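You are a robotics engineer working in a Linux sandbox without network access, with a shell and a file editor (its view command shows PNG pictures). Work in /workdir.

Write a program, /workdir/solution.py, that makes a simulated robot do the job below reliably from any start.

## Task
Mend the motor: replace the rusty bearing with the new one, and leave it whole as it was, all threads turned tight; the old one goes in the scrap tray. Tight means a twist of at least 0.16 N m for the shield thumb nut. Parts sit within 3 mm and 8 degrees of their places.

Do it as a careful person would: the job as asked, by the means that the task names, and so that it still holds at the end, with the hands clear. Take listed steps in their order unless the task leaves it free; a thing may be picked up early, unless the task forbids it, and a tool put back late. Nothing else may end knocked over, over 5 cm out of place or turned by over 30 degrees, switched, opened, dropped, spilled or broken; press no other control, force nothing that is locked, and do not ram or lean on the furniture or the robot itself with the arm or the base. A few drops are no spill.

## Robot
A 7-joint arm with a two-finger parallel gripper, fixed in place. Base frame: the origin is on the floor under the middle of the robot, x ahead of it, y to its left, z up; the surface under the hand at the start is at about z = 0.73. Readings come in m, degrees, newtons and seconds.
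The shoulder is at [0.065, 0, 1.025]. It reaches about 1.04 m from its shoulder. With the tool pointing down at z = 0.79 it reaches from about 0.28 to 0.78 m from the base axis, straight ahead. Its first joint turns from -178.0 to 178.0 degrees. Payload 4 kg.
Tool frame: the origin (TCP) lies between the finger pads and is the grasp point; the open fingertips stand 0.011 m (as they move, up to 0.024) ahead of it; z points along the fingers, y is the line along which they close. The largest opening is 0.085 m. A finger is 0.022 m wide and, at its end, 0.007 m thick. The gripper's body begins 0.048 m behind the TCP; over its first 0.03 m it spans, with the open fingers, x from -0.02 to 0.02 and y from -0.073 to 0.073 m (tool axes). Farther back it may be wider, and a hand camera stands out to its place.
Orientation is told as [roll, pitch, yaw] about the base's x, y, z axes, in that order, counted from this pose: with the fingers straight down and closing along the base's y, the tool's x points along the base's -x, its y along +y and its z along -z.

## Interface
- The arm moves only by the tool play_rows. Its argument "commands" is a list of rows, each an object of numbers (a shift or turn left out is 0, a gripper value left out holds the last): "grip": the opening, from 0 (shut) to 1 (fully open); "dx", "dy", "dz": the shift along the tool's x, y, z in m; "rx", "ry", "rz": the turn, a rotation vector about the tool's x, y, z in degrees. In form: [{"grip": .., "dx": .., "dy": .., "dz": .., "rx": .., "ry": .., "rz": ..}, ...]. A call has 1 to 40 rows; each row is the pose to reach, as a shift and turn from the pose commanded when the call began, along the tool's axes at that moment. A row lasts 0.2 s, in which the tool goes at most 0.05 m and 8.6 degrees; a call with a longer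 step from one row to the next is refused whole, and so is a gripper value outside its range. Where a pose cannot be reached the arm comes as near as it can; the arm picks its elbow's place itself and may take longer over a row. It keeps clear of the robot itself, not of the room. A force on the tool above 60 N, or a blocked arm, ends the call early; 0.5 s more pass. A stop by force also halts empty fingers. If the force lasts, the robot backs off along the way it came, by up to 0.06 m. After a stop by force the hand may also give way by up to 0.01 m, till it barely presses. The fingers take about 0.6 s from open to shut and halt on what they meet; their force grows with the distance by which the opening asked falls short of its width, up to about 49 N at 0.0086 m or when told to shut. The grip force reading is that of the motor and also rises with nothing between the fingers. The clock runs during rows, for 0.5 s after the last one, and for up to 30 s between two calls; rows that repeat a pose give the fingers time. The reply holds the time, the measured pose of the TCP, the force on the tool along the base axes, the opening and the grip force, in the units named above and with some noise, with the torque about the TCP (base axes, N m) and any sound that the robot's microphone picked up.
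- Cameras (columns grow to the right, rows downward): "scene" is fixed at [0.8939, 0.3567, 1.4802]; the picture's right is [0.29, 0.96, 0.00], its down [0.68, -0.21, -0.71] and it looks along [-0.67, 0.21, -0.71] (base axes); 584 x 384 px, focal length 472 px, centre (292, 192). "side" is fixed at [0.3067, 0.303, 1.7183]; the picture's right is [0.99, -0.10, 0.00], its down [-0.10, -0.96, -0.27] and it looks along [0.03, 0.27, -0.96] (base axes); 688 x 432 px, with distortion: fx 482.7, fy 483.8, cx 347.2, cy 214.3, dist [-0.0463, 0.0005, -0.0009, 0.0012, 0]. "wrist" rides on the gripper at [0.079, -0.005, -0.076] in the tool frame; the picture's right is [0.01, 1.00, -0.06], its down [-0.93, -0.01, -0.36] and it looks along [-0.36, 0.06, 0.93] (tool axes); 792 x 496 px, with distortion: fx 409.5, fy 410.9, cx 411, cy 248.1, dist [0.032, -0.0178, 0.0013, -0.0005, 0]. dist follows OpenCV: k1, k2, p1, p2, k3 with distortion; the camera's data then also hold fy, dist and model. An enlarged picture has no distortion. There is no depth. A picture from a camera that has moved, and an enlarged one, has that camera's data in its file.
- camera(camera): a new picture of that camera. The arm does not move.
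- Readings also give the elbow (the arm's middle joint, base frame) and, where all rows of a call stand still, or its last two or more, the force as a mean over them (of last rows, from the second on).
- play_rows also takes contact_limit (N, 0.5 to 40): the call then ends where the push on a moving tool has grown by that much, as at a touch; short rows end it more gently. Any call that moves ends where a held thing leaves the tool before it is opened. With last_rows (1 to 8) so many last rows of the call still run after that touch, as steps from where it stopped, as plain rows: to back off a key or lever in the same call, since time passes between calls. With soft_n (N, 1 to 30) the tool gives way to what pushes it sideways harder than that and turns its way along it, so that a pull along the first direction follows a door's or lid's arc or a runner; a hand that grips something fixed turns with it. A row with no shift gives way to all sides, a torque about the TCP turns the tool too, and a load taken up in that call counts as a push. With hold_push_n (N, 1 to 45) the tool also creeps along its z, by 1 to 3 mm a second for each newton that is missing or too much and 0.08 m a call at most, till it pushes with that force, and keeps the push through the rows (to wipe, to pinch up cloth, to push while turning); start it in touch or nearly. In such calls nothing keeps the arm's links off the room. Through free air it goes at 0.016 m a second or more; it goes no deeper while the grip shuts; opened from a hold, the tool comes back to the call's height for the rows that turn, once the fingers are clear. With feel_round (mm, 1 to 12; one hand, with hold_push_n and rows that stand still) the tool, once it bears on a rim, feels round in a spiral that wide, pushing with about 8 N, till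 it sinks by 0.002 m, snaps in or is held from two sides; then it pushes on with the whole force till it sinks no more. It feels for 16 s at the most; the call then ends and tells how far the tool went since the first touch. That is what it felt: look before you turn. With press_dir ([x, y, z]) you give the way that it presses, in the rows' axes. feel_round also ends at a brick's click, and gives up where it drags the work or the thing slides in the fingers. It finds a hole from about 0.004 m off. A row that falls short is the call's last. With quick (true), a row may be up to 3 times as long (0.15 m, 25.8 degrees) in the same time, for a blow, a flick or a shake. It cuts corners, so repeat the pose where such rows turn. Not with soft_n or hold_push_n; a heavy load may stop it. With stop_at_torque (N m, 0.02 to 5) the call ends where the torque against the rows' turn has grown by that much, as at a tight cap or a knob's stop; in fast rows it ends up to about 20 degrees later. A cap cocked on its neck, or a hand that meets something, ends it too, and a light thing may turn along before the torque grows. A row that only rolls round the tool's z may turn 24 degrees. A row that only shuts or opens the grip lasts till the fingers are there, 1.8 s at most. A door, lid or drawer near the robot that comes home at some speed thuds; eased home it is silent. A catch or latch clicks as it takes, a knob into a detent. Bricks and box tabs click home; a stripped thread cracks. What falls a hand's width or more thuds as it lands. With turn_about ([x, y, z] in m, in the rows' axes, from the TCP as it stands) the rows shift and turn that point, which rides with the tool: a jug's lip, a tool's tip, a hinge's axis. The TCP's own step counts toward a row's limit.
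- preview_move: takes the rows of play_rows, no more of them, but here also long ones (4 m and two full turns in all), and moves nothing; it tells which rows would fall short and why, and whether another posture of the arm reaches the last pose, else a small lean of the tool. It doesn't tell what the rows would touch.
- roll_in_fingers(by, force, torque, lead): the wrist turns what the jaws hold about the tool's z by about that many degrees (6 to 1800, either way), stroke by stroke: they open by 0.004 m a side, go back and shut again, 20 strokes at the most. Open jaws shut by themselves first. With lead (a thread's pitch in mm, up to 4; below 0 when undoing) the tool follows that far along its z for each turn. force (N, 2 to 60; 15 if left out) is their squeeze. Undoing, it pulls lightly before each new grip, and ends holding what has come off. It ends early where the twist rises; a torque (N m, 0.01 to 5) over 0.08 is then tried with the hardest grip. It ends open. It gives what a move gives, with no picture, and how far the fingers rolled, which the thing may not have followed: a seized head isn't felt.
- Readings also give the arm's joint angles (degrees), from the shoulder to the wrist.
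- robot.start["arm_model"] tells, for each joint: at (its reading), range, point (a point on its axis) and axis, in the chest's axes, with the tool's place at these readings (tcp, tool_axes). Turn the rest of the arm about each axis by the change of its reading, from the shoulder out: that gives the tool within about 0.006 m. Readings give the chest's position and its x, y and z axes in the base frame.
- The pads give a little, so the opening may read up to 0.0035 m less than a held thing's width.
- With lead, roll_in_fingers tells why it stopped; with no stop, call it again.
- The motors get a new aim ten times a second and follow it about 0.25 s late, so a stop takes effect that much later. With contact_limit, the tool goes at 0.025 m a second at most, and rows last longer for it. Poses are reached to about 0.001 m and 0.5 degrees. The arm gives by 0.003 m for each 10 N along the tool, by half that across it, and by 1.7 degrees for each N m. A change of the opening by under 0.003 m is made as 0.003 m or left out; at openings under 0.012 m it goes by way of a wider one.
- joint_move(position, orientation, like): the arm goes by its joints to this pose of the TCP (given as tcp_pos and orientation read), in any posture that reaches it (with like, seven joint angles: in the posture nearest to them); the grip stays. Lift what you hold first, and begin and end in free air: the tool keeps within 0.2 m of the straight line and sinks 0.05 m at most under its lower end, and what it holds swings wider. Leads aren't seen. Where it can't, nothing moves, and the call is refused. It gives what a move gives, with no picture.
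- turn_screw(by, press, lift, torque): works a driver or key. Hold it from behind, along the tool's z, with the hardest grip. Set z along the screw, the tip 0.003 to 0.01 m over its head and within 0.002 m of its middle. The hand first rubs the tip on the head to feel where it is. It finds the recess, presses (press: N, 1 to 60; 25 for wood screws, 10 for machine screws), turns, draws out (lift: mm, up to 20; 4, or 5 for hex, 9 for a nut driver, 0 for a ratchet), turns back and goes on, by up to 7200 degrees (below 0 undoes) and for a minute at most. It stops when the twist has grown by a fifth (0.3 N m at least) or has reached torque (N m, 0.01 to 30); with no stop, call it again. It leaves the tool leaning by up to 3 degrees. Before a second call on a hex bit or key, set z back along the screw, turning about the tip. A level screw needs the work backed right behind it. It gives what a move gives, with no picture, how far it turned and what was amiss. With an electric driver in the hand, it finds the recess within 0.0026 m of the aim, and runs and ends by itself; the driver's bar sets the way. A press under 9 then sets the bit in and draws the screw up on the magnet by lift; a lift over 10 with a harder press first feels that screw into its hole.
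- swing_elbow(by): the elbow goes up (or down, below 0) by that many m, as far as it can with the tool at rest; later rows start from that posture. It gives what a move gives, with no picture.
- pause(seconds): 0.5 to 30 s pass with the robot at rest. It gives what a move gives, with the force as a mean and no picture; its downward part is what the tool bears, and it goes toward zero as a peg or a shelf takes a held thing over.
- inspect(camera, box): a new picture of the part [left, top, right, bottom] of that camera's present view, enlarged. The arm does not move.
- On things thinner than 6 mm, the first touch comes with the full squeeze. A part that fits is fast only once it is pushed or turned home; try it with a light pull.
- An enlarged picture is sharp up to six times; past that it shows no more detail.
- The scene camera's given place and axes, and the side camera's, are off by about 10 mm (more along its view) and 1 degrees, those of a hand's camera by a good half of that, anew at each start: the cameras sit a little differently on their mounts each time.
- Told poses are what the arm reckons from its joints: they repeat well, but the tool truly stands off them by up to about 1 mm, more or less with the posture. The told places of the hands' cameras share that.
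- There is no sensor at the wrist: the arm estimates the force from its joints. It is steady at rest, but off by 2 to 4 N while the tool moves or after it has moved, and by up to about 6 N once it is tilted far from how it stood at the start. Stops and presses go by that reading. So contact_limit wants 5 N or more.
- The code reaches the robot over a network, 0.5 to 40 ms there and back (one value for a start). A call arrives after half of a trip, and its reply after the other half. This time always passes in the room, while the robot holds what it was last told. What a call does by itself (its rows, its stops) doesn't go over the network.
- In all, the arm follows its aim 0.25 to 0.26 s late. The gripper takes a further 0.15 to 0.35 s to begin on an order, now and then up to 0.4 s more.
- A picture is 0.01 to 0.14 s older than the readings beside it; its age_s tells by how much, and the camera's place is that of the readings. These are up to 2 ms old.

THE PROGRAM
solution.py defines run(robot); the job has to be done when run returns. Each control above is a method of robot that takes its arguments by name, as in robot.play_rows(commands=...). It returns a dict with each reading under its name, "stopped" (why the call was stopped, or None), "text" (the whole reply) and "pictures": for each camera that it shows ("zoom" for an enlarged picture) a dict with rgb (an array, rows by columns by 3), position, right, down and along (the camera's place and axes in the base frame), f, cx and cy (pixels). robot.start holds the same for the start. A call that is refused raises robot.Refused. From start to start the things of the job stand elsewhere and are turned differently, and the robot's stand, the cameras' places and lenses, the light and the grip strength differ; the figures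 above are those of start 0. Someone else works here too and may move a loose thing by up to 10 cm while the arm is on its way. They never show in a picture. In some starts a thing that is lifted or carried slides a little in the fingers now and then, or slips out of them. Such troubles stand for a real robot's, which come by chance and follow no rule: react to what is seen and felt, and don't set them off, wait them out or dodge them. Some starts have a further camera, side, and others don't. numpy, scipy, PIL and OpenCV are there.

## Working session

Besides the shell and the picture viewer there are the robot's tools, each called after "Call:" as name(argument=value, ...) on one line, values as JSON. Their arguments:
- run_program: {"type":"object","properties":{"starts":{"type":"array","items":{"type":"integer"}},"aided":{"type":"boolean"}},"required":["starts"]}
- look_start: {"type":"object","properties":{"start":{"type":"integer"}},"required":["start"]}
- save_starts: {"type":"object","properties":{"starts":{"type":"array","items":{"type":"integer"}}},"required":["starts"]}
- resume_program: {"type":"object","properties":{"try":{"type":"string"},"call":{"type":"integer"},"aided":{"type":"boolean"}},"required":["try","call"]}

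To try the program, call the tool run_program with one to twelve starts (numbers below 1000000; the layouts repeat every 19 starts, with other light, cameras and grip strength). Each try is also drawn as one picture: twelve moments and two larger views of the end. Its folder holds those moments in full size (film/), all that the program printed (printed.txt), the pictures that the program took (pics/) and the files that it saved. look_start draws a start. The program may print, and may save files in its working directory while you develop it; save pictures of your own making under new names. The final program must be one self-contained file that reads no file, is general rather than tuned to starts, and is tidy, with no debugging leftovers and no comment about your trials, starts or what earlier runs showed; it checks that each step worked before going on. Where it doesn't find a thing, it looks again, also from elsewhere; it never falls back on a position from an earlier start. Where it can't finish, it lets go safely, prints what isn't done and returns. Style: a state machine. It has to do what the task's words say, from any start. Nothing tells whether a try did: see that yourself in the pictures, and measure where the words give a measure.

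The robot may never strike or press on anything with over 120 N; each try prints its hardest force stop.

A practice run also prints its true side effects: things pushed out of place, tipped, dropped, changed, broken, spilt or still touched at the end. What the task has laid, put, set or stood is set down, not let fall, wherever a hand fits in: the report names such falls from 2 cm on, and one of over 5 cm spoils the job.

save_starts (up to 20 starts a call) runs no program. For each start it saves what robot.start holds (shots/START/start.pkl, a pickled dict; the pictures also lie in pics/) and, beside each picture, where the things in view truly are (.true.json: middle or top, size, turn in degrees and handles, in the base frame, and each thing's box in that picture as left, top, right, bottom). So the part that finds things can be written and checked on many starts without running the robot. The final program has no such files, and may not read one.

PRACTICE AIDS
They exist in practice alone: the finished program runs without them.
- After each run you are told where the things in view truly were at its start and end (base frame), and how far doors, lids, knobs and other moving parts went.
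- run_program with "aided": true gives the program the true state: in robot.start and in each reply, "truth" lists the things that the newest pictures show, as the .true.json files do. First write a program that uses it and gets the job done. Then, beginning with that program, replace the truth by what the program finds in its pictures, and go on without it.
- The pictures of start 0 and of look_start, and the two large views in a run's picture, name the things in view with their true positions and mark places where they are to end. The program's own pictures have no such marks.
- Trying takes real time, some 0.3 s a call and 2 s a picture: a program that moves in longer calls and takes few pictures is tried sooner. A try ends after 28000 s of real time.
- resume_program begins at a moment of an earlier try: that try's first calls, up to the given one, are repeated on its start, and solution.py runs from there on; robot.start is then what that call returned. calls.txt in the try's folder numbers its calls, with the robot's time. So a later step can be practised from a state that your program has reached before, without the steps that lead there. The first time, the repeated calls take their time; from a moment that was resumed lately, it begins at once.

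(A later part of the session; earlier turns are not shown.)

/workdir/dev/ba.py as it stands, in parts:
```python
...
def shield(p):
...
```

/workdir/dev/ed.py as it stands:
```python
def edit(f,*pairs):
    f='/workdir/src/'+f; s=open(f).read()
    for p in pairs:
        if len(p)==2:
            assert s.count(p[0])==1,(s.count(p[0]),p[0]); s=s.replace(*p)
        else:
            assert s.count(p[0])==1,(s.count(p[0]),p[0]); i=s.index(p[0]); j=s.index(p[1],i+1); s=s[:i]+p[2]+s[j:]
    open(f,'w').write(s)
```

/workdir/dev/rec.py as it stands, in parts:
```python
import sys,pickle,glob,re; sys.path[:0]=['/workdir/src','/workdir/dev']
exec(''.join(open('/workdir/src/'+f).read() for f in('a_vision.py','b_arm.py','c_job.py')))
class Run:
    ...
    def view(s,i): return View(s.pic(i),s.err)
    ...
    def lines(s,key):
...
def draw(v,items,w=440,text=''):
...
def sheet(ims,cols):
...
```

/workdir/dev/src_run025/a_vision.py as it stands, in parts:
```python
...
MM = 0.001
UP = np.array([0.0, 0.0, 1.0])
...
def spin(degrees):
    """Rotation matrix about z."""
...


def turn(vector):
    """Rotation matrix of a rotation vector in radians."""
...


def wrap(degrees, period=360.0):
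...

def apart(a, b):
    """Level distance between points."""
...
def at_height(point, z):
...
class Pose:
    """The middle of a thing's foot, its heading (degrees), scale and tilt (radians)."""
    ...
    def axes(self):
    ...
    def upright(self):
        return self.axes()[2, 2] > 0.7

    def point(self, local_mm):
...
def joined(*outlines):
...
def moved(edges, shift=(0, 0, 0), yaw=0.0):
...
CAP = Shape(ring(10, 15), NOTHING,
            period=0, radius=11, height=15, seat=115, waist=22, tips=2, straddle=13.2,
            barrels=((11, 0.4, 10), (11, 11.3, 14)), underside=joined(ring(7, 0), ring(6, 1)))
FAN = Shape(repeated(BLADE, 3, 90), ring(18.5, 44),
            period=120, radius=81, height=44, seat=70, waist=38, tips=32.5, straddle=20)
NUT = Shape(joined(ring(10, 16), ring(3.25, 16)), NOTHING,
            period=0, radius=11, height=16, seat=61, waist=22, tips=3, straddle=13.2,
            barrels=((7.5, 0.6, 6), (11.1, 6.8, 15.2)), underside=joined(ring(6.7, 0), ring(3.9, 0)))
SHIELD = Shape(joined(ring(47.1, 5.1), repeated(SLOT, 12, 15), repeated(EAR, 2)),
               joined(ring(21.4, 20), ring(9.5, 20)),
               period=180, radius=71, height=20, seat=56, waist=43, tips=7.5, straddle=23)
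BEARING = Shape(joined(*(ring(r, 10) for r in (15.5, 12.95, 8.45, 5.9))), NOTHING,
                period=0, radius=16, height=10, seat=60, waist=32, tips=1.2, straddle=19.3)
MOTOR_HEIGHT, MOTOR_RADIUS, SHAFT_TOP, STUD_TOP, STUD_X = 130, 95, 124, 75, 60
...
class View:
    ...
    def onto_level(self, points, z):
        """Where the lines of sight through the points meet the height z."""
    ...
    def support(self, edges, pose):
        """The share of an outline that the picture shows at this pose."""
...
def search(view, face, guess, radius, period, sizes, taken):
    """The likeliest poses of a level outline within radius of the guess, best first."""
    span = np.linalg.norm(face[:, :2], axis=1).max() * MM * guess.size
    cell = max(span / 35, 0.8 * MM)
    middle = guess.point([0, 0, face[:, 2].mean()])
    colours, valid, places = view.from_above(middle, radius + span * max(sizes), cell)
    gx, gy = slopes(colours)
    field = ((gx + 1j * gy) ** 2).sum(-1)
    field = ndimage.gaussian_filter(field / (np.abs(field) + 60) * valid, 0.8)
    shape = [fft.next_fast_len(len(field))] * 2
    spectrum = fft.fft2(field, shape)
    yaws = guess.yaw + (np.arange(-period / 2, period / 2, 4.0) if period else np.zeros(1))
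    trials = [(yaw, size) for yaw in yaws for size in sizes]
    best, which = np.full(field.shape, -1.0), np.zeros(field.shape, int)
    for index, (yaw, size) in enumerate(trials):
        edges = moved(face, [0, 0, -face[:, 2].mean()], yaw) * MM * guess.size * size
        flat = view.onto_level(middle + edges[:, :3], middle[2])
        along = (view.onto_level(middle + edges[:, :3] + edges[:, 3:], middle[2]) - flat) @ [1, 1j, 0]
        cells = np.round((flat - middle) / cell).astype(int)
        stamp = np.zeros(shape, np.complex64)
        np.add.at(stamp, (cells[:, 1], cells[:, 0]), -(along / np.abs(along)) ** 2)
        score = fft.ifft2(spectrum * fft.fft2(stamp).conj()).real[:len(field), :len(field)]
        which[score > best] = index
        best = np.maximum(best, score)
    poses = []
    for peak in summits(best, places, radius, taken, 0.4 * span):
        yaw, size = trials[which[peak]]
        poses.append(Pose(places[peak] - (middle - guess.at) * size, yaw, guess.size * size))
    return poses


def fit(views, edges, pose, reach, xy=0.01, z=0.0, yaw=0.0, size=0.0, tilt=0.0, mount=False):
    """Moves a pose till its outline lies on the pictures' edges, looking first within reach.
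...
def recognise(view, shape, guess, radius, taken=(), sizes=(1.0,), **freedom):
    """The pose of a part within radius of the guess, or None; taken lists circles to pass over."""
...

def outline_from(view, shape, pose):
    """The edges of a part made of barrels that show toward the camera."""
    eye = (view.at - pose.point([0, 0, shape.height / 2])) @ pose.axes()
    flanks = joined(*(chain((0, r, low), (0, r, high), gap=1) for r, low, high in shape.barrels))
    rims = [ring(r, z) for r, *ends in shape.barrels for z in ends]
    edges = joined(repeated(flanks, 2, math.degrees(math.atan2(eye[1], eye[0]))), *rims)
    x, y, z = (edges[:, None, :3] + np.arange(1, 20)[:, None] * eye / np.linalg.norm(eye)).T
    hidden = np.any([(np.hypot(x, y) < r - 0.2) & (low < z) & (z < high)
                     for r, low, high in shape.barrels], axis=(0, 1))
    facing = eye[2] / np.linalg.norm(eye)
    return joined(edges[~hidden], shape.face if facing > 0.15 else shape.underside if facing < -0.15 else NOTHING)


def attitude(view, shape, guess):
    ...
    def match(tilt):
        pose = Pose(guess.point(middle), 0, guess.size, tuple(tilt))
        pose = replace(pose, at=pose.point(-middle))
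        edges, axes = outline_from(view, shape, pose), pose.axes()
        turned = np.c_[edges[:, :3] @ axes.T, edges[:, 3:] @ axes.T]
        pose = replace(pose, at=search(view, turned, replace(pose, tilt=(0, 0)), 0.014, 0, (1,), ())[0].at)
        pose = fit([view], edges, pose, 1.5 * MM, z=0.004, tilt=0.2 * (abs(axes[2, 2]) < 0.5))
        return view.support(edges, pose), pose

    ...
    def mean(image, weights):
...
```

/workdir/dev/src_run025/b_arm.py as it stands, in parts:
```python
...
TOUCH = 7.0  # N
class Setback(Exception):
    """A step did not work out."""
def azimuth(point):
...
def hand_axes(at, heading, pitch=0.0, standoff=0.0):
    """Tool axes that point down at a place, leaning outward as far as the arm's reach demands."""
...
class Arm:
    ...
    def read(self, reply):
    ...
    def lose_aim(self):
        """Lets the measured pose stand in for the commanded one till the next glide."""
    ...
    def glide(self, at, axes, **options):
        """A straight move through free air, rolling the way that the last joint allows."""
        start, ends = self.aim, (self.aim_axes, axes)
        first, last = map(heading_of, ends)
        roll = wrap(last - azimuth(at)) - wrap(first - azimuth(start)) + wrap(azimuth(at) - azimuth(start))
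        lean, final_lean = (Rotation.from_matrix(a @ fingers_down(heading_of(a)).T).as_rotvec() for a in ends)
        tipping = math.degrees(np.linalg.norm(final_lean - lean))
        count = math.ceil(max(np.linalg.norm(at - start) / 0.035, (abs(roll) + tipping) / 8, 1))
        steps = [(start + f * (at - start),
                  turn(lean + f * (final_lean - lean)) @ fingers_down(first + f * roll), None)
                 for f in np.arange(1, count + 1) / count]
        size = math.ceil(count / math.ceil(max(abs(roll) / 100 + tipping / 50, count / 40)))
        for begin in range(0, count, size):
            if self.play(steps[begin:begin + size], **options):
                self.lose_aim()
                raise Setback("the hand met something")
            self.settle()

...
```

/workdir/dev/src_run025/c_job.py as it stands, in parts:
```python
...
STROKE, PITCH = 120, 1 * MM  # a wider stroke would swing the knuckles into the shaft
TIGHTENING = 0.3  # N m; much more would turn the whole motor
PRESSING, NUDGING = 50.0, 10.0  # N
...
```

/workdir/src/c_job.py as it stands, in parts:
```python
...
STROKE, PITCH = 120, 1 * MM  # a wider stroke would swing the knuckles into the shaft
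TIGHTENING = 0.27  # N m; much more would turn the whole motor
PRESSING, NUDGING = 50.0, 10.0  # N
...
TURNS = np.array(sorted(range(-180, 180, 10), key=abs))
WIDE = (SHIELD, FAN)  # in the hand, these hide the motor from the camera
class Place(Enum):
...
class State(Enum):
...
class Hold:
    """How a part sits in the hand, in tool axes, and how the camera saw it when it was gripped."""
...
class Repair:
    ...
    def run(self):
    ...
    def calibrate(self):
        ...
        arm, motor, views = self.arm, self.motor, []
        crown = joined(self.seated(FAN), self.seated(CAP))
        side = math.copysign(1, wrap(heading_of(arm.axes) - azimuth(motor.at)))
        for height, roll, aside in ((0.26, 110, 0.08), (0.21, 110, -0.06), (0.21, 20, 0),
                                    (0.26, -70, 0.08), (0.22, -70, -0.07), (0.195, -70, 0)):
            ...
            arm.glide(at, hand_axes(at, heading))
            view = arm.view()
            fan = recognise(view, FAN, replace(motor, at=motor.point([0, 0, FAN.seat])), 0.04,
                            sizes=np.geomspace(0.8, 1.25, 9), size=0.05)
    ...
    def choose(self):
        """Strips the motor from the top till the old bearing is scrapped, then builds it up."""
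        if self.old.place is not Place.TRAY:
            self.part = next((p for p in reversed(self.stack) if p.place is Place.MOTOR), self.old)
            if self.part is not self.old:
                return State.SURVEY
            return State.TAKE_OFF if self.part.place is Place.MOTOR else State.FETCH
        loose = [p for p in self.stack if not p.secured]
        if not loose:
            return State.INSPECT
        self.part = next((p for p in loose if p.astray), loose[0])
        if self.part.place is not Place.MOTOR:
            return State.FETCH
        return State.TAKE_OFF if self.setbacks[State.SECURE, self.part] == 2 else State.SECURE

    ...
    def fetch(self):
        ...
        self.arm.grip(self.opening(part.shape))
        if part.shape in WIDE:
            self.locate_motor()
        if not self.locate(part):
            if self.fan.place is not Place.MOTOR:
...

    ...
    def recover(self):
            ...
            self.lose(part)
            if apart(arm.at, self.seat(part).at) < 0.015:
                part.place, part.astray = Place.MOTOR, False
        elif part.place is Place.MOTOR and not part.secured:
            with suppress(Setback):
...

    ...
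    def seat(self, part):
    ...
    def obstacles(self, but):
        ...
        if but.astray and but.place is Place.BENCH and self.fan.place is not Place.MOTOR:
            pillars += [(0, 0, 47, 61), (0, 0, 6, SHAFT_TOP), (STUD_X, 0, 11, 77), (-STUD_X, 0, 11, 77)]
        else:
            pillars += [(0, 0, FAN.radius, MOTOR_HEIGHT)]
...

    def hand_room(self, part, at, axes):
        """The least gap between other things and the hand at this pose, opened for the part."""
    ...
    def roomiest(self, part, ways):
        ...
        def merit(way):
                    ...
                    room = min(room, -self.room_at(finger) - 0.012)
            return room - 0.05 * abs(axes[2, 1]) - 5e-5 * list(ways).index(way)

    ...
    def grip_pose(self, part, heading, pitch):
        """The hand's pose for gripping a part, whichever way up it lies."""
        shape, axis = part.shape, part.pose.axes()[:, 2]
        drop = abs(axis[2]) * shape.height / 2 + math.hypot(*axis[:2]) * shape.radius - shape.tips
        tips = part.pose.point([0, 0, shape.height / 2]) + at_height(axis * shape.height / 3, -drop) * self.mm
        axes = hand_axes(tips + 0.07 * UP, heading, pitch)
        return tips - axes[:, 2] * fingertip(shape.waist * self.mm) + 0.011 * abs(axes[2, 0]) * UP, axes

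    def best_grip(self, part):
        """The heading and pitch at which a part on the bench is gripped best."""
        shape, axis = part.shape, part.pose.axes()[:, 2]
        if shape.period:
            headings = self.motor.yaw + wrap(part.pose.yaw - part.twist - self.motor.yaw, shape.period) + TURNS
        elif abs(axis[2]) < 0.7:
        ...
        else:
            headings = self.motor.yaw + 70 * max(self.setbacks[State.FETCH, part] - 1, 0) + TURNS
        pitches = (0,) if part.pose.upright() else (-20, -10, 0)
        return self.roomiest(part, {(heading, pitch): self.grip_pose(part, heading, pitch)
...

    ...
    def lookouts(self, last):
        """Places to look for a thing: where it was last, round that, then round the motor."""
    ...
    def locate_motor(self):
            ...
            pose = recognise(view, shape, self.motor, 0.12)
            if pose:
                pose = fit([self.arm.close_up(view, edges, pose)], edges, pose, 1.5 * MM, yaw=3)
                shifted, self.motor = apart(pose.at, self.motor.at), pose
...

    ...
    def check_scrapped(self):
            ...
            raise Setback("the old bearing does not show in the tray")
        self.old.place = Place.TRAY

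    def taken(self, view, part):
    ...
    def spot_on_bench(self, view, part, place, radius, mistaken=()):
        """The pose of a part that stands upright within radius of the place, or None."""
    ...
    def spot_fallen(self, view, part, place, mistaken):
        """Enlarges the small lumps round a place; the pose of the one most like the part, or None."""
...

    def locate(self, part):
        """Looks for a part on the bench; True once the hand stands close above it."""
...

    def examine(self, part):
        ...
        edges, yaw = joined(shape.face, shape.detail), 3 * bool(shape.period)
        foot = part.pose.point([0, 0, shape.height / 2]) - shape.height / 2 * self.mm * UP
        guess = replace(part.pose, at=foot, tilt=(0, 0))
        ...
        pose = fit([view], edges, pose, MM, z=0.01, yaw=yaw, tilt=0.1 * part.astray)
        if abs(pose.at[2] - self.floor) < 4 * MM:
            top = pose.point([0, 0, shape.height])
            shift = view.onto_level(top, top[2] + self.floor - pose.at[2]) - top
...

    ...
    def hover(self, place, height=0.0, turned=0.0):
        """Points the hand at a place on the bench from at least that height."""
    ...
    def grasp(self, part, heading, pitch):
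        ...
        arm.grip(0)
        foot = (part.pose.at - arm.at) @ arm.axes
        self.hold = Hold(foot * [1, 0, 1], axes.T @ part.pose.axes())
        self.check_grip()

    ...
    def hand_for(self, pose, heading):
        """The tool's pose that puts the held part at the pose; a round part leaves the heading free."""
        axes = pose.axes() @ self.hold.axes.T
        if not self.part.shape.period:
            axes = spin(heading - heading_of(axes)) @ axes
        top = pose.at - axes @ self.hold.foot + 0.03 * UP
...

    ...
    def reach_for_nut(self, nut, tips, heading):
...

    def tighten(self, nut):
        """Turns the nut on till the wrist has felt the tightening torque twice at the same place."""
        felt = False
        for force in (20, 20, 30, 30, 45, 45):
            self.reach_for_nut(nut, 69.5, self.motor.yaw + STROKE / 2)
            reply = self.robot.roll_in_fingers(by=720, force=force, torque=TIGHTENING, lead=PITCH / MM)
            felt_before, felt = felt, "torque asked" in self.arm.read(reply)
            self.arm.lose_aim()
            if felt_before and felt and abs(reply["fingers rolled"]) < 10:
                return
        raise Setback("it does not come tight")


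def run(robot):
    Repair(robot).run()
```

```bash
cd /workdir && python3 - <<'E'
import pickle
for s in (111,100):
    R=[x for x in pickle.load(open(f'/workdir/runs/027_start{s}/rec.pkl','rb')) if isinstance(x[2],str) or 'tcp_pos' in x[2]]
    I=[i for i,(n,k,r) in enumerate(R) if n=='play_rows' and isinstance(r,dict) and 'out of reach' in r['text']];i=I[0]
    for n,k,r in R[i-3:i+6]+R[-2:]:
        if isinstance(r,str): print(n,r); continue
        print(n,len(k.get('commands',())),r['tcp_pos'],r['orientation'],r['joint angles'],r.get('fingers rolled'),r.get('strokes'),[l[:200] for l in r['text'].split('\n') if 'reach' in l])
    print()
E
```

```text
roll_in_fingers 0 [0.2514, 0.4586, 0.8377] [0.3, 0.4, 55.2] [88.7, 42.0, 35.6, 93.6, -29.2, 54.3, -167.3] 720.0 5 []
play_rows 1 [0.2511, 0.4583, 0.8636] [0.4, 0.4, 55.2] [91.4, 40.6, 40.2, 92.3, -30.0, 58.6, -166.6] None None []
play_rows 1 [0.2511, 0.4583, 0.8636] [0.3, 0.4, 55.2] [91.3, 40.6, 40.2, 92.3, -29.9, 58.6, -166.6] None None []
play_rows 12 [0.251, 0.4578, 0.8641] [0.1, 0.3, 14.1] [103.8, 87.9, 117.5, 93.1, -86.1, 117.6, -175.1] None None ['out of reach, approached as far as the arm can: row 6 (row 6: joint 6, 7 at its end (1 is at the shoulder); short by 0.0 m and 5.0 degrees)']
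play_rows 1 [0.2514, 0.4577, 0.8641] [0.1, 0.3, 14.1] [103.8, 87.8, 117.5, 93.1, -86.0, 117.6, -175.1] None None []
play_rows 13 [0.252, 0.4572, 0.8643] [0.1, 0.3, 13.6] [103.7, 87.8, 117.4, 93.2, -86.0, 117.6, -175.4] None None ['out of reach, approached as far as the arm can: row 1 (row 1: joint 6, 7 at its end (1 is at the shoulder); short by 0.001 m and 8.0 degrees)']
play_rows 1 [0.2519, 0.4573, 0.8644] [0.1, 0.3, 13.6] [103.7, 87.8, 117.4, 93.2, -86.0, 117.6, -175.4] None None []
play_rows 1 [0.2519, 0.4573, 0.8643] [0.1, 0.3, 13.6] [103.7, 87.8, 117.4, 93.2, -86.0, 117.6, -175.4] None None []
play_rows 3 [0.2521, 0.4545, 0.9248] [0.2, 0.3, 14.1] [103.8, 79.5, 117.5, 89.1, -78.9, 117.5, -175.4] None None []
play_rows 1 [0.2533, 0.4438, 0.9255] [1.5, -0.1, 11.3] [104.1, 79.4, 118.3, 92.5, -78.5, 117.3, -175.1] None None []
play_rows 13 [0.2534, 0.443, 0.9252] [1.6, -0.1, 10.8] [104.1, 79.4, 118.3, 92.7, -78.4, 117.3, -175.4] None None ['out of reach, approached as far as the arm can: row 1 (row 1: joint 6, 7 at its end (1 is at the shoulder); short by 0.002 m and 8.0 degrees)']

roll_in_fingers 0 [0.2347, 0.5646, 0.8341] [-0.4, -0.2, 71.2] [87.3, 51.1, 29.1, 71.7, -24.7, 63.1, -165.2] 720.0 5 []
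play_rows 1 [0.2348, 0.5648, 0.8608] [-0.4, -0.2, 71.2] [87.5, 49.2, 29.8, 70.1, -23.8, 66.3, -165.9] None None []
play_rows 1 [0.2345, 0.5648, 0.8607] [-0.4, -0.2, 71.2] [87.5, 49.2, 29.8, 70.1, -23.8, 66.4, -165.9] None None []
play_rows 12 [0.2337, 0.5647, 0.8603] [-0.1, -0.3, 35.6] [103.3, 83.5, 109.3, 71.1, -89.8, 110.0, -175.4] None None ['out of reach, approached as far as the arm can: row 5 (row 5: joint 7 at its end (1 is at the shoulder); short by 0.001 m and 3.0 degrees)']
play_rows 1 [0.2341, 0.5645, 0.8603] [-0.1, -0.3, 35.6] [103.2, 83.4, 109.1, 71.0, -89.7, 109.9, -175.4] None None []
play_rows 9 [0.2342, 0.5645, 0.8603] [-0.1, -0.3, 35.6] [103.2, 83.4, 109.1, 71.1, -89.7, 109.9, -175.4] None None ['out of reach, approached as far as the arm can: row 1 (row 1: joint 7 at its end (1 is at the shoulder); short by 0.0 m and 8.0 degrees)']
play_rows 1 [0.2342, 0.5644, 0.8603] [-0.1, -0.3, 35.6] [103.2, 83.4, 109.1, 71.1, -89.7, 109.9, -175.4] None None []
play_rows 1 [0.2342, 0.5644, 0.8603] [-0.1, -0.3, 35.6] [103.2, 83.4, 109.1, 71.0, -89.7, 109.9, -175.4] None None []
play_rows 3 [0.2319, 0.5642, 0.8798] [-0.2, -0.3, 36.5] [102.0, 84.4, 115.1, 69.7, -93.3, 115.1, -175.2] None None ['out of reach, approached as far as the arm can: row 2 (row 2: joint 7 at its end (1 is at the shoulder); short by 0.021 m and 1.0 degrees)']
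play_rows 1 [0.2298, 0.5528, 0.9202] [0.8, -0.7, 34.4] [102.5, 80.4, 116.1, 70.7, -90.0, 117.0, -175.4] None None []
play_rows 9 [0.2298, 0.5528, 0.9202] [0.8, -0.7, 34.4] [102.5, 80.4, 116.1, 70.7, -90.0, 117.0, -175.4] None None ['out of reach, approached as far as the arm can: row 1 (row 1: joint 6, 7 at its end (1 is at the shoulder); short by 0.002 m and 8.0 degrees)']
```

```bash
cd /workdir && python3 - <<'E'
import sys; sys.path.insert(0,'dev')
from ed import edit
edit('c_job.py',("    def tighten(self, nut):","\n\ndef run(robot)",'''    def tighten(self, nut):
        """Turns the nut on till the wrist has felt the tightening torque twice at the same place."""
        felt = False
        for force in [20] * 8 + [35] * 4:
            self.reach_for_nut(nut, 69, self.motor.yaw + STROKE / 2)
            reply = self.robot.roll_in_fingers(by=STROKE - 10, force=force, torque=TIGHTENING, lead=PITCH / MM)
            felt_before, felt = felt, "torque asked" in self.arm.read(reply)
            self.arm.lose_aim()
            if felt_before and felt and abs(reply["fingers rolled"]) < 30:
                return
        raise Setback("it does not come tight")
'''),("TIGHTENING = 0.27 ","TIGHTENING = 0.3 "))
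edit('b_arm.py',("        roll = wrap(last - azimuth(at)) - wrap(first - azimuth(start)) + wrap(azimuth(at) - azimuth(start))\n",
"        wound = self.joints[6] + wrap(first - azimuth(start) - self.joints[6])\n        roll = wrap(last - azimuth(at)) - wound + wrap(azimuth(at) - azimuth(start))\n"))
E
grep -l 'held thing left' runs/*/log.txt | while read f; do echo $f; grep -B1 'SETBACK [a-z_]* stopped.*held' $f | grep ' \. ' | cut -c1-150; grep 'left the tool' $(dirname $f)/printed.txt | cut -c1-40; done; ls runs/024_start41/pics | sed -n 70,76p; ls runs/024_start50/film
```

```text
runs/014_start6/log.txt
runs/019_start42/log.txt
 570 1029.9 p116     . play_ 3 303.2,433.6,903.0 o 0.1,0.0,176.5 F 3.2,0.4,-1.4 w 4.9 0.0 j3 2 stopped in row 3: the held thing left the too  
SECURE, cap: stopped in row 3: the held 
runs/019_start44/log.txt
 668 1201.5 p128     . play_ 6 468.1,477.3,925.0 o 0.1,0.1,-177.4 F 0.0,-0.5,-0.3 w 0.0 27.1 j3 -20 stopped in row 6: the held thing left the too thud
 688 1218.9 p133     . play_ 5 382.0,559.8,927.2 o -0.1,0.1,176.6 F -0.5,0.2,-0.9 w 0.0 26.6 j3 -15 stopped in row 4: the held thing left the too thud
FETCH, cap: stopped in row 6: the held t
MOUNT, cap: stopped in row 4: the held t
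runs/019_start46/log.txt
 716 1035.3 p127     . play_ 3 369.6,591.2,862.1 o 0.3,0.0,-80.3 F 0.8,-0.4,1.1 w 0.0 53.4 j3 -10 stopped in row 3: the held thing left the too thud 
PARK, second nut: stopped in row 3: the 
runs/019_start47/log.txt
 623 1142.2 p128     . play_ 3 212.8,631.6,899.2 o -0.7,0.2,-175.7 F -0.5,-2.8,4.0 w 6.7 1.4 j3 -10 stopped in row 1: the held thing left the too  
SECURE, cap: stopped in row 1: the held 
runs/019_start50/log.txt
 352  606.8 p76      . play_ 3 258.7,575.2,841.1 o 0.2,0.1,-177.0 F -1.2,0.4,0.9 w 20.7 0.0 j3 -8 stopped in row 3: the held thing left the too  
 597 1086.3 p123     . play_ 2 258.5,575.3,902.6 o -0.2,0.1,-177.2 F 1.5,0.4,0.5 w 6.0 0.1 j3 -2 stopped in row 2: the held thing left the too  
SECURE, new bearing: stopped in row 3: t
SECURE, cap: stopped in row 2: the held 
runs/022_start58/log.txt
runs/024_start45/log.txt
runs/024_start50/log.txt
runs/025_start100/log.txt
runs/025_start101/log.txt
runs/025_start103/log.txt
runs/025_start105/log.txt
runs/025_start108/log.txt
runs/025_start110/log.txt
 269  481.2 p60      . play_ 9 518.8,426.6,950.3 o -0.8,1.4,-176.8 F -0.8,-1.0,1.6 w 0.0 60.8 j3 -14 stopped in row 6: the held thing left the too thu
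DISCARD, rusty bearing: stopped in row 6
runs/025_start111/log.txt
 210  417.9 p45      . play_ 11 448.1,490.0,803.2 o 0.2,0.0,176.0 F 0.0,-1.3,-0.2 w 0.0 73.2 j3 -3 stopped in row 6: the held thing left the too  
PARK, first nut: stopped in row 6: the h
183_wrist.png
187_wrist.json
187_wrist.png
188_zoom.json
188_zoom.png
200_wrist.json
200_wrist.png
00_0s.png
01_34s.png
02_69s.png
03_119s.png
04_187s.png
05_271s.png
06_409s.png
07_572s.png
08_748s.png
09_948s.png
10_1112s.png
11_1260s.png
```

```bash
cd /workdir && for s in 100 101 103 105 108; do grep -B2 -A2 'held thing left' runs/025_start$s/log.txt | cut -c1-140 | head -7; echo; done; python3 - <<'E'
import sys; sys.path.insert(0,'dev')
from rec import *
ims=[]
for n,ii in (('024_start41',(67,69)),('024_start50',(122,124)),('024_start45',(100,108))):
    r=Run(n)
    for i in ii: ims.append(draw(r.view(i),[],w=600,text=f'{n} {i}'))
sheet(ims,2)
E
```

```text
 340  578.6 p73      . play_ 2 177.9,551.8,836.7 o -0.5,0.6,-168.3 F -2.8,-10.2,50.5 w 17.2 5.9 j3 -10   
 341  579.5 p73      . play_ 2 177.9,551.8,836.7 o -0.6,0.7,-168.3 F -2.3,-10.7,55.2 w 17.2 5.9 j3 -10   
 342  581.0 p73      . play_ 4 177.1,551.5,837.1 o 0.0,0.1,-168.3 F -1.8,-2.1,-2.2 w 18.8 0.1 j3 -10 stopped in row 4: the held thing left t
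 343  582.1 p73      . play_ 3 177.0,551.0,920.9 o -0.1,0.1,-168.3 F -0.5,0.3,-1.3 w 18.8 0.1 j3 -11   
 343  582.1 p73  STATE choose new bearing 979

 345  616.0 p73      . play_ 2 361.0,594.6,838.2 o -0.8,0.7,-175.8 F -3.4,-7.6,46.5 w 20.4 4.5 j3 -9   
 346  617.5 p73      . play_ 2 361.2,594.1,838.4 o -1.0,0.8,-175.8 F -4.0,-10.0,52.2 w 18.4 10.1 j3 -9   
 347  619.2 p73      . play_ 5 361.5,594.1,838.5 o 0.1,0.1,-175.8 F -1.3,-1.0,3.0 w 19.9 0.0 j3 -9 stopped in row 5: the held thing left the
 348  620.3 p73      . play_ 3 361.2,594.1,923.5 o 0.0,0.1,-175.8 F 0.1,-0.4,1.4 w 19.9 0.0 j3 -9   
 348  620.3 p73  STATE choose new bearing 1065

 337  576.7 p73      . play_ 2 264.9,527.3,833.7 o -0.4,0.6,-166.7 F -3.2,-10.1,48.4 w 16.8 7.8 j3 -12   
 338  577.6 p73      . play_ 2 264.9,527.2,833.7 o -0.5,0.8,-166.7 F -3.9,-10.1,54.0 w 16.8 8.5 j3 -12   
 339  579.0 p73      . play_ 4 264.8,527.2,834.1 o 0.0,0.1,-166.8 F -0.2,-0.4,1.7 w 14.5 0.1 j3 -12 stopped in row 4: the held thing left th
 340  580.1 p73      . play_ 3 264.7,527.5,915.3 o 0.0,0.1,-166.8 F 0.4,-0.6,0.4 w 18.1 0.0 j3 -13   
 340  580.1 p73  STATE choose new bearing 933

 349  590.6 p73      . play_ 2 322.6,-492.1,839.7 o -0.5,0.7,75.2 F -4.2,9.6,48.3 w 17.6 9.3 j3 -4   
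 350  591.5 p73      . play_ 2 322.6,-492.1,839.7 o -0.5,0.9,75.2 F -4.5,9.3,53.4 w 17.6 8.5 j3 -4   
 351  593.3 p73      . play_ 4 321.7,-491.9,840.1 o 0.2,-0.1,75.2 F -0.1,-0.8,0.6 w 18.8 0.1 j3 -4 stopped in row 4: the held thing left the
 352  594.5 p73      . play_ 3 321.5,-492.3,922.1 o 0.2,0.0,75.3 F -2.1,-0.9,-0.8 w 18.8 0.0 j3 -4   
 352  594.5 p73  STATE choose new bearing 1008

 339  593.1 p67      . play_ 2 428.1,430.9,840.8 o -0.7,0.5,165.3 F -5.4,-7.4,51.5 w 21.8 6.3 j3 -10   
 340  594.5 p67      . play_ 2 428.5,431.4,840.7 o -0.8,0.6,165.4 F -5.2,-5.2,55.2 w 22.1 7.0 j3 -10   
 341  595.6 p67      . play_ 4 428.9,430.9,841.3 o 0.0,0.2,165.7 F -1.6,-0.6,2.8 w 18.9 1.2 j3 -10 stopped in row 1: the held thing left the
 342  596.9 p67      . play_ 3 428.3,431.2,928.5 o -0.4,0.5,165.6 F -0.1,0.8,0.0 w 21.8 0.0 j3 -10   
 342  596.9 p67  STATE choose new bearing 969
```

View /tmp/m.png

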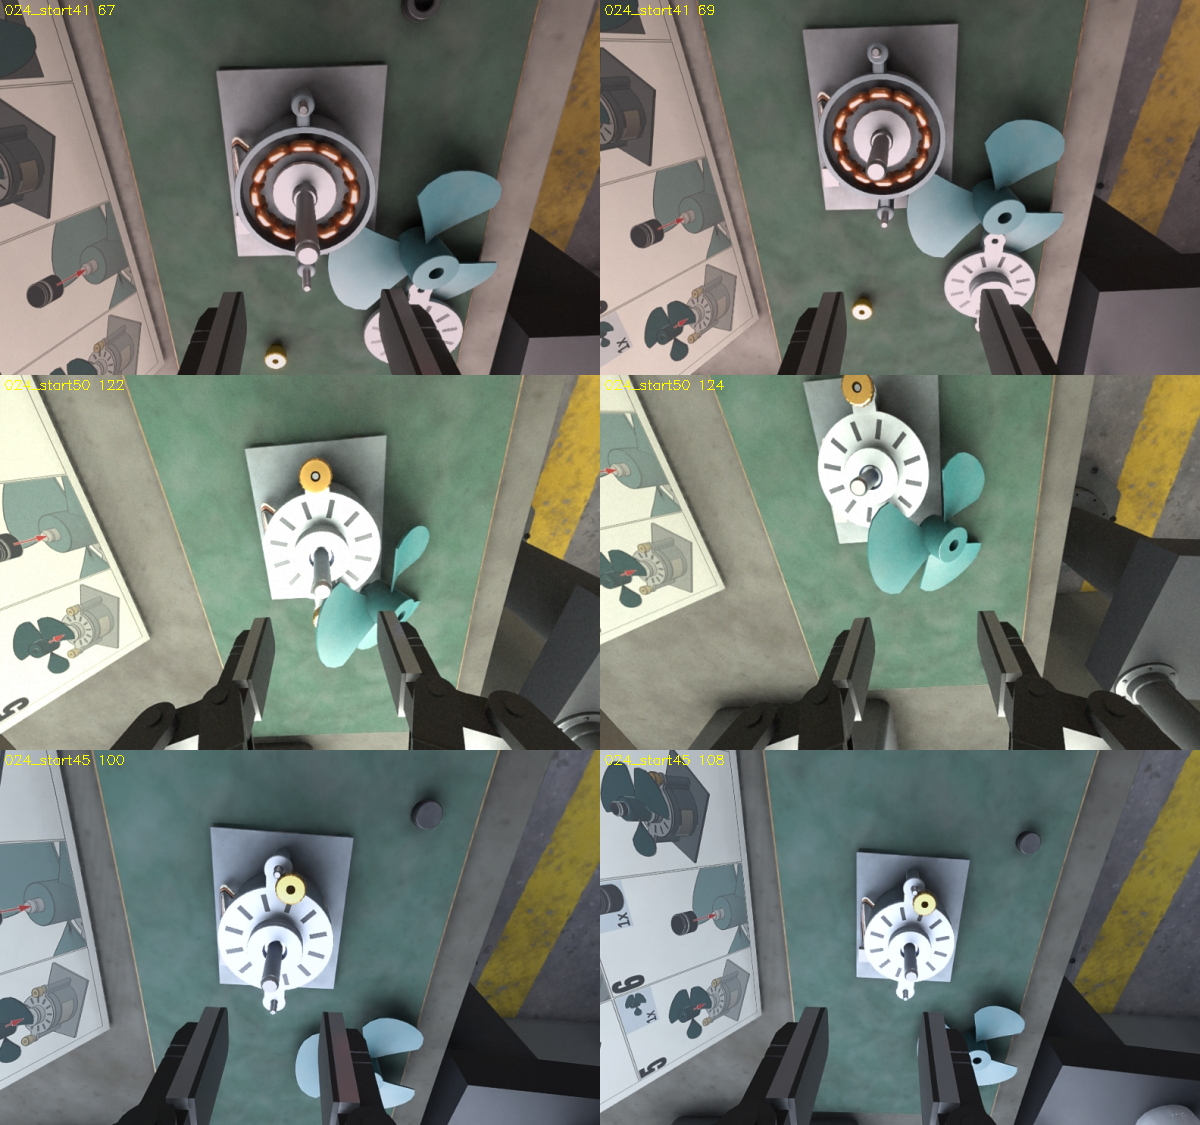

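```bash
cd /workdir && cat dev/t_att.py | head -30; python3 dev/t_att.py go 2>&1 | tail -5 | cut -c1-200; python3 - <<'E'
import sys; sys.path.insert(0,'dev')
from ed import edit
edit('a_vision.py',
("        return self.axes()[2, 2] > 0.7\n","        return self.axes()[2, 2] > 0.45\n"),
('''    """The likeliest poses of a level outline within radius of the guess, best first."""
    span = np.linalg.norm(face[:, :2], axis=1).max() * MM * guess.size
''','''    """The likeliest poses of an outline within radius of the guess and tilted like it, best first."""
    span = np.linalg.norm(face[:, :2], axis=1).max() * MM * guess.size
'''),
('''        edges = moved(face, [0, 0, -face[:, 2].mean()], yaw) * MM * guess.size * size
        flat = view.onto_level(middle + edges[:, :3], middle[2])
        along = (view.onto_level(middle + edges[:, :3] + edges[:, 3:], middle[2]) - flat) @ [1, 1j, 0]
''','''        trial = Pose(middle, yaw, guess.size * size, guess.tilt)
        flat = view.onto_level(trial.point(points), middle[2])
        along = (view.onto_level(trial.point(points + face[:, 3:]), middle[2]) - flat) @ [1, 1j, 0]
'''),
('''    middle = guess.point([0, 0, face[:, 2].mean()])
''','''    centre = face[:, 2].mean() * UP
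    middle, points = guess.point(centre), face[:, :3] - centre
'''),
("yaw, guess.size * size))\n    return poses","yaw, guess.size * size, guess.tilt))\n    return poses"),
('''        edges, axes = outline_from(view, shape, pose), pose.axes()
''','''        return view.support(edges, pose), pose''','''        edges = outline_from(view, shape, pose)
        pose = search(view, edges, pose, 0.014, 0, (1,), ())[0]
        pose = fit([view], edges, pose, 1.5 * MM, z=0.004, tilt=0.2 * (abs(pose.axes()[2, 2]) < 0.5))
'''),
("def outline_from(view, shape, pose):",'''def recognise_askew(view, shape, guess, radius, taken):
    """Like recognise, for a part that may lean on something."""
    edges = joined(shape.face, shape.detail)

    def refined(pose):
        for reach in (shape.radius / 10 + 1.5, 2.5):
            pose = fit([view], edges, pose, reach * MM, z=0.02, yaw=8 * bool(shape.period), tilt=0.2)
        hidden = any(apart(pose.at, at) < r for at, r in taken) or abs(pose.at[2] - guess.at[2]) > shape.radius
        return 0 if hidden else view.support(edges, pose), pose

    matches = [(0.5, None)]
    for index, lean in enumerate(np.radians([0, 16, 32, 48])):
        for heading in np.linspace(0, 360, 6 * index or 1, endpoint=False):
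            leaning = replace(guess, at=guess.at + shape.radius * MM * lean ** 2 * UP,
                              tilt=tuple(spin(heading)[:2, 0] * lean))
            matches += map(refined, search(view, edges, leaning, radius, shape.period, (1,), taken)[:1])
    return max(matches, key=itemgetter(0))[1]


def outline_from(view, shape, pose):'''))
E
python3 dev/t_att.py go 2>&1 | tail -5 | cut -c1-200; cat > dev/t_ask.py <<'E'
import sys,time; sys.path.insert(0,'dev')
from rec import *
ims=[]
for n,ii,sh,lev in (('024_start41',(67,69),FAN,0),('024_start50',(122,124),FAN,0),('024_start45',(100,108),NUT,61)):
    r=Run(n)
    for i in ii:
        v=r.view(i); t=time.time(); m=r.motor
        p=recognise_askew(v,sh,replace(m,at=m.point([0,0,lev])),0.07+sh.radius*MM,[(m.at,0.015)])
        e=joined(sh.face,sh.detail)
        print(n,i,round(time.time()-t,1),p and (((p.at-m.at)*1000).round(1),p.point([0,0,sh.height/2]).round(3),round(p.yaw),np.degrees(np.arccos(p.axes()[2,2])).round(),round(v.support(e,p),2)))
        ims.append(draw(v,[(e,p,(255,0,0))] if p else [],w=600,text=f'{n} {i}'))
sheet(ims,2)
E
python3 dev/t_ask.py
```

```text
exec(open('/workdir/dev/rec.py').read())
def data_exp():
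    for n in (42,43,44,46,48,58):
        r=Run(f'022_start{n}')
        for key in ('EXP near','EXP far'):
            for p,st,part,l in r.lines(key):
                a=re.search(r'\|([-\d.,]+)\)',l); pose=replace(r.pose(l),tilt=tuple(np.array(eval(a[1]))/57.3))
                z=r.view(p+1) if p+1<len(r.P) and 'zoom' in r.P[p+1][1] else None
                yield n,key,part,r.view(p),z,pose,r
def data_up():
    for d in sorted(glob.glob('/workdir/runs/019*')+glob.glob('/workdir/runs/017*')):
        r=Run(d.split('/')[-1])
        for p,st,part,l in r.lines(' locate ('):
            if part in('cap','first nut','second nut') and st=='fetch':
                pose=r.pose(l)
                if '180)]' in l: pose=Pose(at_height(pose.at,r.motor.at[2]+.015),0,pose.size,(math.pi,0))
                yield d[-7:],'up near',part,r.view(p-1),r.view(p),pose,r
def one(a):
    n,key,part,v,z,pose=a; sh=SH[part]; rng=np.random.default_rng(0)
    c=pose.point([0,0,sh.height/2]); g=replace(pose,at=pose.at+np.r_[rng.normal(0,2*MM,2),0])
    s,p=attitude(z,sh,g); s2,_=attitude(z,NUT if sh is CAP else CAP,g)
    ang=math.degrees(math.acos(np.clip(p.axes()[:,2]@pose.axes()[:,2],-1,1)))
    if not p.upright(): p=fit([z],outline_from(z,sh,p),p,MM,z=.01,tilt=.05)
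    rank=-1;off=0
    if key=='EXP far':
        d=[apart(q,c) for q in find_lumps(v,c+spin(n*77)@[.08,0,0],.16,())]; rank=next((i for i,x in enumerate(d) if x<.01),99)
    return n,key,part[-3:],round(pose.axes()[2,2]),s,s2,ang,(p.point([0,0,sh.height/2])-c)[2]*1000,rank,off
if __name__=='__main__' and len(sys.argv)>1:
    import multiprocessing,time,itertools
    D=[a[:6] for a in itertools.chain(data_exp(),data_up()) if a[4] is not None]
('EXP near', 'cap', 0) 12 sup [0.65 0.76] other [0.53 0.69] margin 0.11 ang [1. 1. 1.] dz [-1.4 -0.7 -0.3] rank [-1 -1 -1 -1 -1 -1] attmargin 0.00
('EXP near', 'nut', 0) 12 sup [0.6  0.75] other [0.41 0.48] margin 0.19 ang [2. 2. 3.] dz [-4.8 -0.4  2.4] rank [-1 -1 -1 -1 -1 -1] attmargin 0.00
('up near', 'cap', -1) 5 sup [0.82 0.86] other [0.6  0.62] margin 0.23 ang [0. 0. 0.] dz [0.4 0.5 0.8] rank [-1 -1 -1 -1 -1] attmargin 0.00
('up near', 'cap', 1) 14 sup [0.85 0.88] other [0.66 0.71] margin 0.14 ang [0. 0. 0.] dz [-0.4 -0.   0.4] rank [-1 -1 -1 -1 -1 -1] attmargin 0.00
('up near', 'nut', 1) 32 sup [0.72 0.82] other [0.62 0.7 ] margin 0.09 ang [0. 0. 0.] dz [-9.  -0.1  0.4] rank [-1 -1 -1 -1 -1 -1] attmargin 0.00
('EXP near', 'cap', 0) 12 sup [0.65 0.76] other [0.53 0.69] margin 0.11 ang [1. 1. 1.] dz [-1.4 -0.7 -0.3] rank [-1 -1 -1 -1 -1 -1] attmargin 0.00
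('EXP near', 'nut', 0) 12 sup [0.62 0.75] other [0.4  0.48] margin 0.20 ang [3. 3. 3.] dz [-4.8 -0.1  2.4] rank [-1 -1 -1 -1 -1 -1] attmargin 0.00
('up near', 'cap', -1) 5 sup [0.82 0.86] other [0.6  0.62] margin 0.23 ang [0. 0. 0.] dz [0.4 0.5 0.8] rank [-1 -1 -1 -1 -1] attmargin 0.00
('up near', 'cap', 1) 14 sup [0.85 0.88] other [0.66 0.71] margin 0.14 ang [0. 0. 0.] dz [-0.4 -0.   0.4] rank [-1 -1 -1 -1 -1 -1] attmargin 0.00
('up near', 'nut', 1) 32 sup [0.72 0.82] other [0.62 0.7 ] margin 0.09 ang [0. 0. 0.] dz [-9.  -0.1  0.4] rank [-1 -1 -1 -1 -1 -1] attmargin 0.00
024_start41 67 2.7 (array([-70.9, -92.7,   2.2]), array([0.303, 0.352, 0.774]), 6, np.float64(14.0), 0.76)
024_start41 69 2.7 (array([-70.8, -92.8,   2.2]), array([0.303, 0.352, 0.774]), 6, np.float64(14.0), 0.81)
024_start50 122 2.7 None
024_start50 124 2.6 (array([-57.6, -47.9,  28.4]), array([0.198, 0.514, 0.791]), 2, np.float64(40.0), 0.89)
024_start45 100 1.7 (array([47.8, -8.4, 58.8]), array([0.415, 0.481, 0.814]), 4, np.float64(12.0), 0.94)
024_start45 108 1.7 (array([48.2, -5.7, 57.3]), array([0.415, 0.482, 0.813]), 4, np.float64(3.0), 0.89)
```

```bash
cd /workdir && python3 - <<'E'
import sys; sys.path.insert(0,'dev')
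from ed import edit
edit('a_vision.py',
("        return 0 if hidden else view.support(edges, pose), pose\n\n    matches = [(0.5, None)]",
 "        return 0 if hidden else view.support(edges, pose) - 0.1 * math.hypot(*pose.tilt), pose\n\n    matches = [(0.6, None)]"))
edit('c_job.py',
('''        """Strips the motor from the top till the old bearing is scrapped, then builds it up."""
''','''        if self.part.place is not Place.MOTOR:
            return State.FETCH
''','''        """Strips the motor from the top till the old bearing is scrapped, then builds it up."""
        self.part = next((p for p in (*self.stack, self.old) if p.astray), None)
        if self.part and self.fan.place is not Place.MOTOR:
            return State.FETCH
        if self.old.place is not Place.TRAY:
            self.part = next((p for p in reversed(self.stack) if p.place is Place.MOTOR), self.old)
            if self.part is not self.old:
                return State.SURVEY
            return State.TAKE_OFF if self.part.place is Place.MOTOR else State.FETCH
        self.part = next((p for p in self.stack if not p.secured), None)
        if not self.part:
            return State.INSPECT
'''),
("        if part.shape in WIDE:\n            self.locate_motor()\n        if not self.locate(part):",
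 "        if part.shape in WIDE and not part.astray:\n            self.locate_motor()\n        if not self.locate(part):"),
("            if apart(arm.at, self.seat(part).at) < 0.015:\n                part.place, part.astray = Place.MOTOR, False\n",
 "            if part.shape in (BEARING, CAP) and apart(arm.at, self.motor.at) < 0.01:\n                part.place, part.astray = Place.MOTOR, False  # the shaft may have caught it\n"),
("        self.old.place = Place.TRAY\n","        self.old.place, self.old.astray = Place.TRAY, False\n"),
("            pillars += [(0, 0, 47, 61), (0, 0, 6, SHAFT_TOP), (STUD_X, 0, 11, 77), (-STUD_X, 0, 11, 77)]\n",
 "            pillars += [(0, 0, 47, 61), (0, 0, 21, 76 * (self.shield.place is Place.MOTOR)), (0, 0, 6, SHAFT_TOP)]\n"
 "            pillars += [(nut.x, 0, 11, 77 if nut.place is Place.MOTOR else 68) for nut in self.nuts]\n"),
("- 5e-5 * list(ways).index(way)","- 0.006 * list(ways).index(way) / len(ways)"),
('''        drop = abs(axis[2]) * shape.height / 2''','''        axes = hand_axes(tips + 0.07''','''        lean = math.hypot(*axis[:2])
        if part.pose.upright():
            tips = part.pose.point([0, 0, shape.tips + 9 * lean])
        else:
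            drop = abs(axis[2]) * shape.height / 2 + lean * shape.radius - shape.tips
            tips = part.pose.point([0, 0, shape.height / 2]) + at_height(axis * shape.height / 3, -drop) * self.mm
'''),
('''        if shape.period:
            headings = self.motor.yaw + wrap(''','''        else:
            headings = self.motor.yaw + 70''','''        if math.hypot(*axis[:2]) * shape.radius > 7:
            headings = math.degrees(math.atan2(axis[1], axis[0])) + np.array([0, -16, 16, 180])
        elif shape.period:
            headings = self.motor.yaw + wrap(part.pose.yaw - part.twist - self.motor.yaw, shape.period) + TURNS
'''),
('''    def locate(self, part):''','''            if pose:
                part.pose = pose''','''    def sightings(self, view, part, place, mistaken):
        """Tries in turn whether a part stands on the bench, lies on the motor or has fallen over."""
        shape, motor = part.shape, self.motor
        yield self.spot_on_bench(view, part, place, 0.16, mistaken)
        if part.astray:
            alike = [motor.at, *(self.seat(nut).at for nut in self.nuts if nut.place is Place.MOTOR)]
            yield recognise_askew(view, shape, replace(motor, at=motor.point([0, 0, NUT.seat])), 0.075,
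                                  mistaken + [(at, 0.012) for at in alike if shape not in WIDE])
        if shape.barrels:
            yield self.spot_fallen(view, part, place, mistaken)
        else:
            yield recognise_askew(view, shape, replace(motor, at=place), 0.16, mistaken + [(motor.at, 0.03)])

    def locate(self, part):
        """Looks for a loose part; True once the hand stands close above it."""
        last, mistaken = part.pose, []
        for view, place in self.lookouts(last):
            pose = next(filter(None, self.sightings(view, part, place, mistaken)), None)
'''),
('''        foot = part.pose.point([0, 0, shape.height / 2])''','''        view = arm.view()
        pose = recognise(view, shape, guess, 0.02''','''        guess, (heading, pitch) = part.pose, self.best_grip(part)
        if shape.barrels:
            foot = guess.point([0, 0, shape.height / 2]) - shape.height / 2 * self.mm * UP
            guess = replace(guess, at=foot, tilt=(0, 0))
        if self.hand_room(part, *self.grip_pose(part, heading, pitch)) < -0.012:
            return None
        near = guess.point([0, 0, shape.height]) + 0.055 * UP
        while self.hand_room(part, near, hand_axes(near, heading)) < 3 * MM:
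            near = near + 0.01 * UP
        self.hover(at_height(near, self.floor), turned=heading - self.motor.yaw)
        arm.glide(near, hand_axes(near, heading), contact_limit=2 * TOUCH)
'''),
("        if abs(pose.at[2] - self.floor) < 4 * MM:\n","        if abs(pose.at[2] - self.floor) < 4 * MM and math.hypot(*pose.tilt) * shape.radius < 4:\n"),
('''        foot = (part.pose.at - arm.at) @ arm.axes
        self.hold = Hold(foot * [1, 0, 1], axes.T @ part.pose.axes())
''','''        foot, held = (part.pose.at - arm.at) @ arm.axes, axes.T @ part.pose.axes()
        squared = turn(np.cross(held[:, 2], held[:, 2] * [1, 0, 1]))  # by the pads, as they close
        self.hold = Hold(foot * [1, 0, 1], squared @ held)
'''),
('''; a round part leaves the heading free."""''','''; its heading counts only where the part's does not."""'''),
("        if not self.part.shape.period:\n            axes = spin","        if self.part.astray or not self.part.shape.period:\n            axes = spin"))
E
cat > dev/t_fp.py <<'E'
import sys,time; sys.path.insert(0,'dev')
from rec import *
def one(s):
    r=Run(f'025_start{s}'); out=[]
    for p,st,part,l in r.lines(' locate_motor ('):
        if 'zoom' in r.P[p][1]: p-=1
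        m=r.pose(l); v=r.view(p)
        if st=='mount' and 'nut' in part: sh=NUT; mask=[m.at]+([m.point([-60,0,0])] if part=='second nut' else [])
        elif st=='mount' and 'bearing' in part: sh=BEARING; mask=[m.at]
        elif st=='mount' and part=='cap': sh=CAP; mask=[m.at,m.point([-60,0,0]),m.point([60,0,0])]
        elif st=='fetch' and part=='shield': sh=SHIELD; mask=[]
        else: continue
        q=recognise_askew(v,sh,replace(m,at=m.point([0,0,61])),.075,[(a,.012) for a in mask])
        out.append((part[:6],q and (((q.at-m.at)@m.axes()*1000).round().tolist(),round(math.hypot(*q.tilt)*57),round(v.support(joined(sh.face,sh.detail),q),2))))
    return s,out
import multiprocessing
for o in multiprocessing.Pool(2).map(one,range(100,112)): print(*o)
E
python3 dev/t_fp.py
```

```text
100 [('new be', None), ('shield', None), ('first ', ([60.0, 1.0, 52.0], 4, 0.81)), ('second', ([60.0, 1.0, 53.0], 2, 0.8)), ('cap', ([-35.0, -0.0, 56.0], 41, 0.75))]
101 [('new be', None), ('shield', None), ('first ', ([56.0, -1.0, 53.0], 19, 0.69)), ('second', ([61.0, 1.0, 51.0], 1, 0.67)), ('cap', ([-30.0, -11.0, 68.0], 42, 0.72))]
102 [('new be', None), ('shield', None), ('first ', ([60.0, 1.0, 51.0], 9, 0.75)), ('second', ([60.0, 0.0, 52.0], 6, 0.78)), ('cap', ([-61.0, -46.0, 70.0], 49, 0.93))]
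103 [('new be', None), ('shield', None), ('first ', ([57.0, -4.0, 58.0], 16, 0.77)), ('second', ([58.0, 2.0, 51.0], 8, 0.77)), ('cap', ([-41.0, 61.0, 68.0], 49, 0.85))]
104 [('new be', None), ('shield', None), ('first ', ([65.0, -1.0, 55.0], 4, 0.72)), ('second', ([63.0, 2.0, 56.0], 8, 0.7)), ('cap', ([-34.0, 7.0, 65.0], 40, 0.8))]
105 [('new be', None), ('shield', None), ('first ', ([59.0, 0.0, 51.0], 3, 0.75)), ('second', ([55.0, -2.0, 52.0], 14, 0.81)), ('second', ([58.0, 1.0, 51.0], 5, 0.81)), ('cap', ([-32.0, 8.0, 53.0], 42, 0.8))]
106 [('new be', None), ('shield', None), ('first ', ([62.0, 0.0, 52.0], 7, 0.73)), ('second', ([60.0, 1.0, 52.0], 2, 0.7)), ('cap', ([-44.0, 62.0, 70.0], 49, 0.88))]
107 [('new be', None), ('shield', None), ('first ', ([63.0, -1.0, 52.0], 7, 0.72)), ('second', ([57.0, 1.0, 53.0], 17, 0.72)), ('cap', ([-32.0, 8.0, 59.0], 43, 0.8))]
108 [('new be', None), ('shield', None), ('first ', ([68.0, 1.0, 55.0], 11, 0.67)), ('second', ([68.0, 2.0, 55.0], 13, 0.77)), ('cap', ([-38.0, 3.0, 61.0], 40, 0.82))]
109 [('new be', None), ('shield', None), ('first ', ([60.0, 1.0, 48.0], 12, 0.75)), ('second', ([56.0, 4.0, 56.0], 16, 0.77)), ('cap', ([-32.0, 6.0, 51.0], 40, 0.82))]
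110 [('new be', None), ('shield', None), ('first ', ([61.0, 2.0, 50.0], 10, 0.72)), ('second', ([56.0, -3.0, 52.0], 14, 0.73)), ('cap', ([-33.0, 8.0, 59.0], 41, 0.82))]
111 [('new be', None), ('shield', None), ('first ', ([62.0, 1.0, 53.0], 5, 0.8)), ('second', ([62.0, 0.0, 53.0], 3, 0.8)), ('cap', ([32.0, -55.0, 70.0], 67, 0.9))]
```

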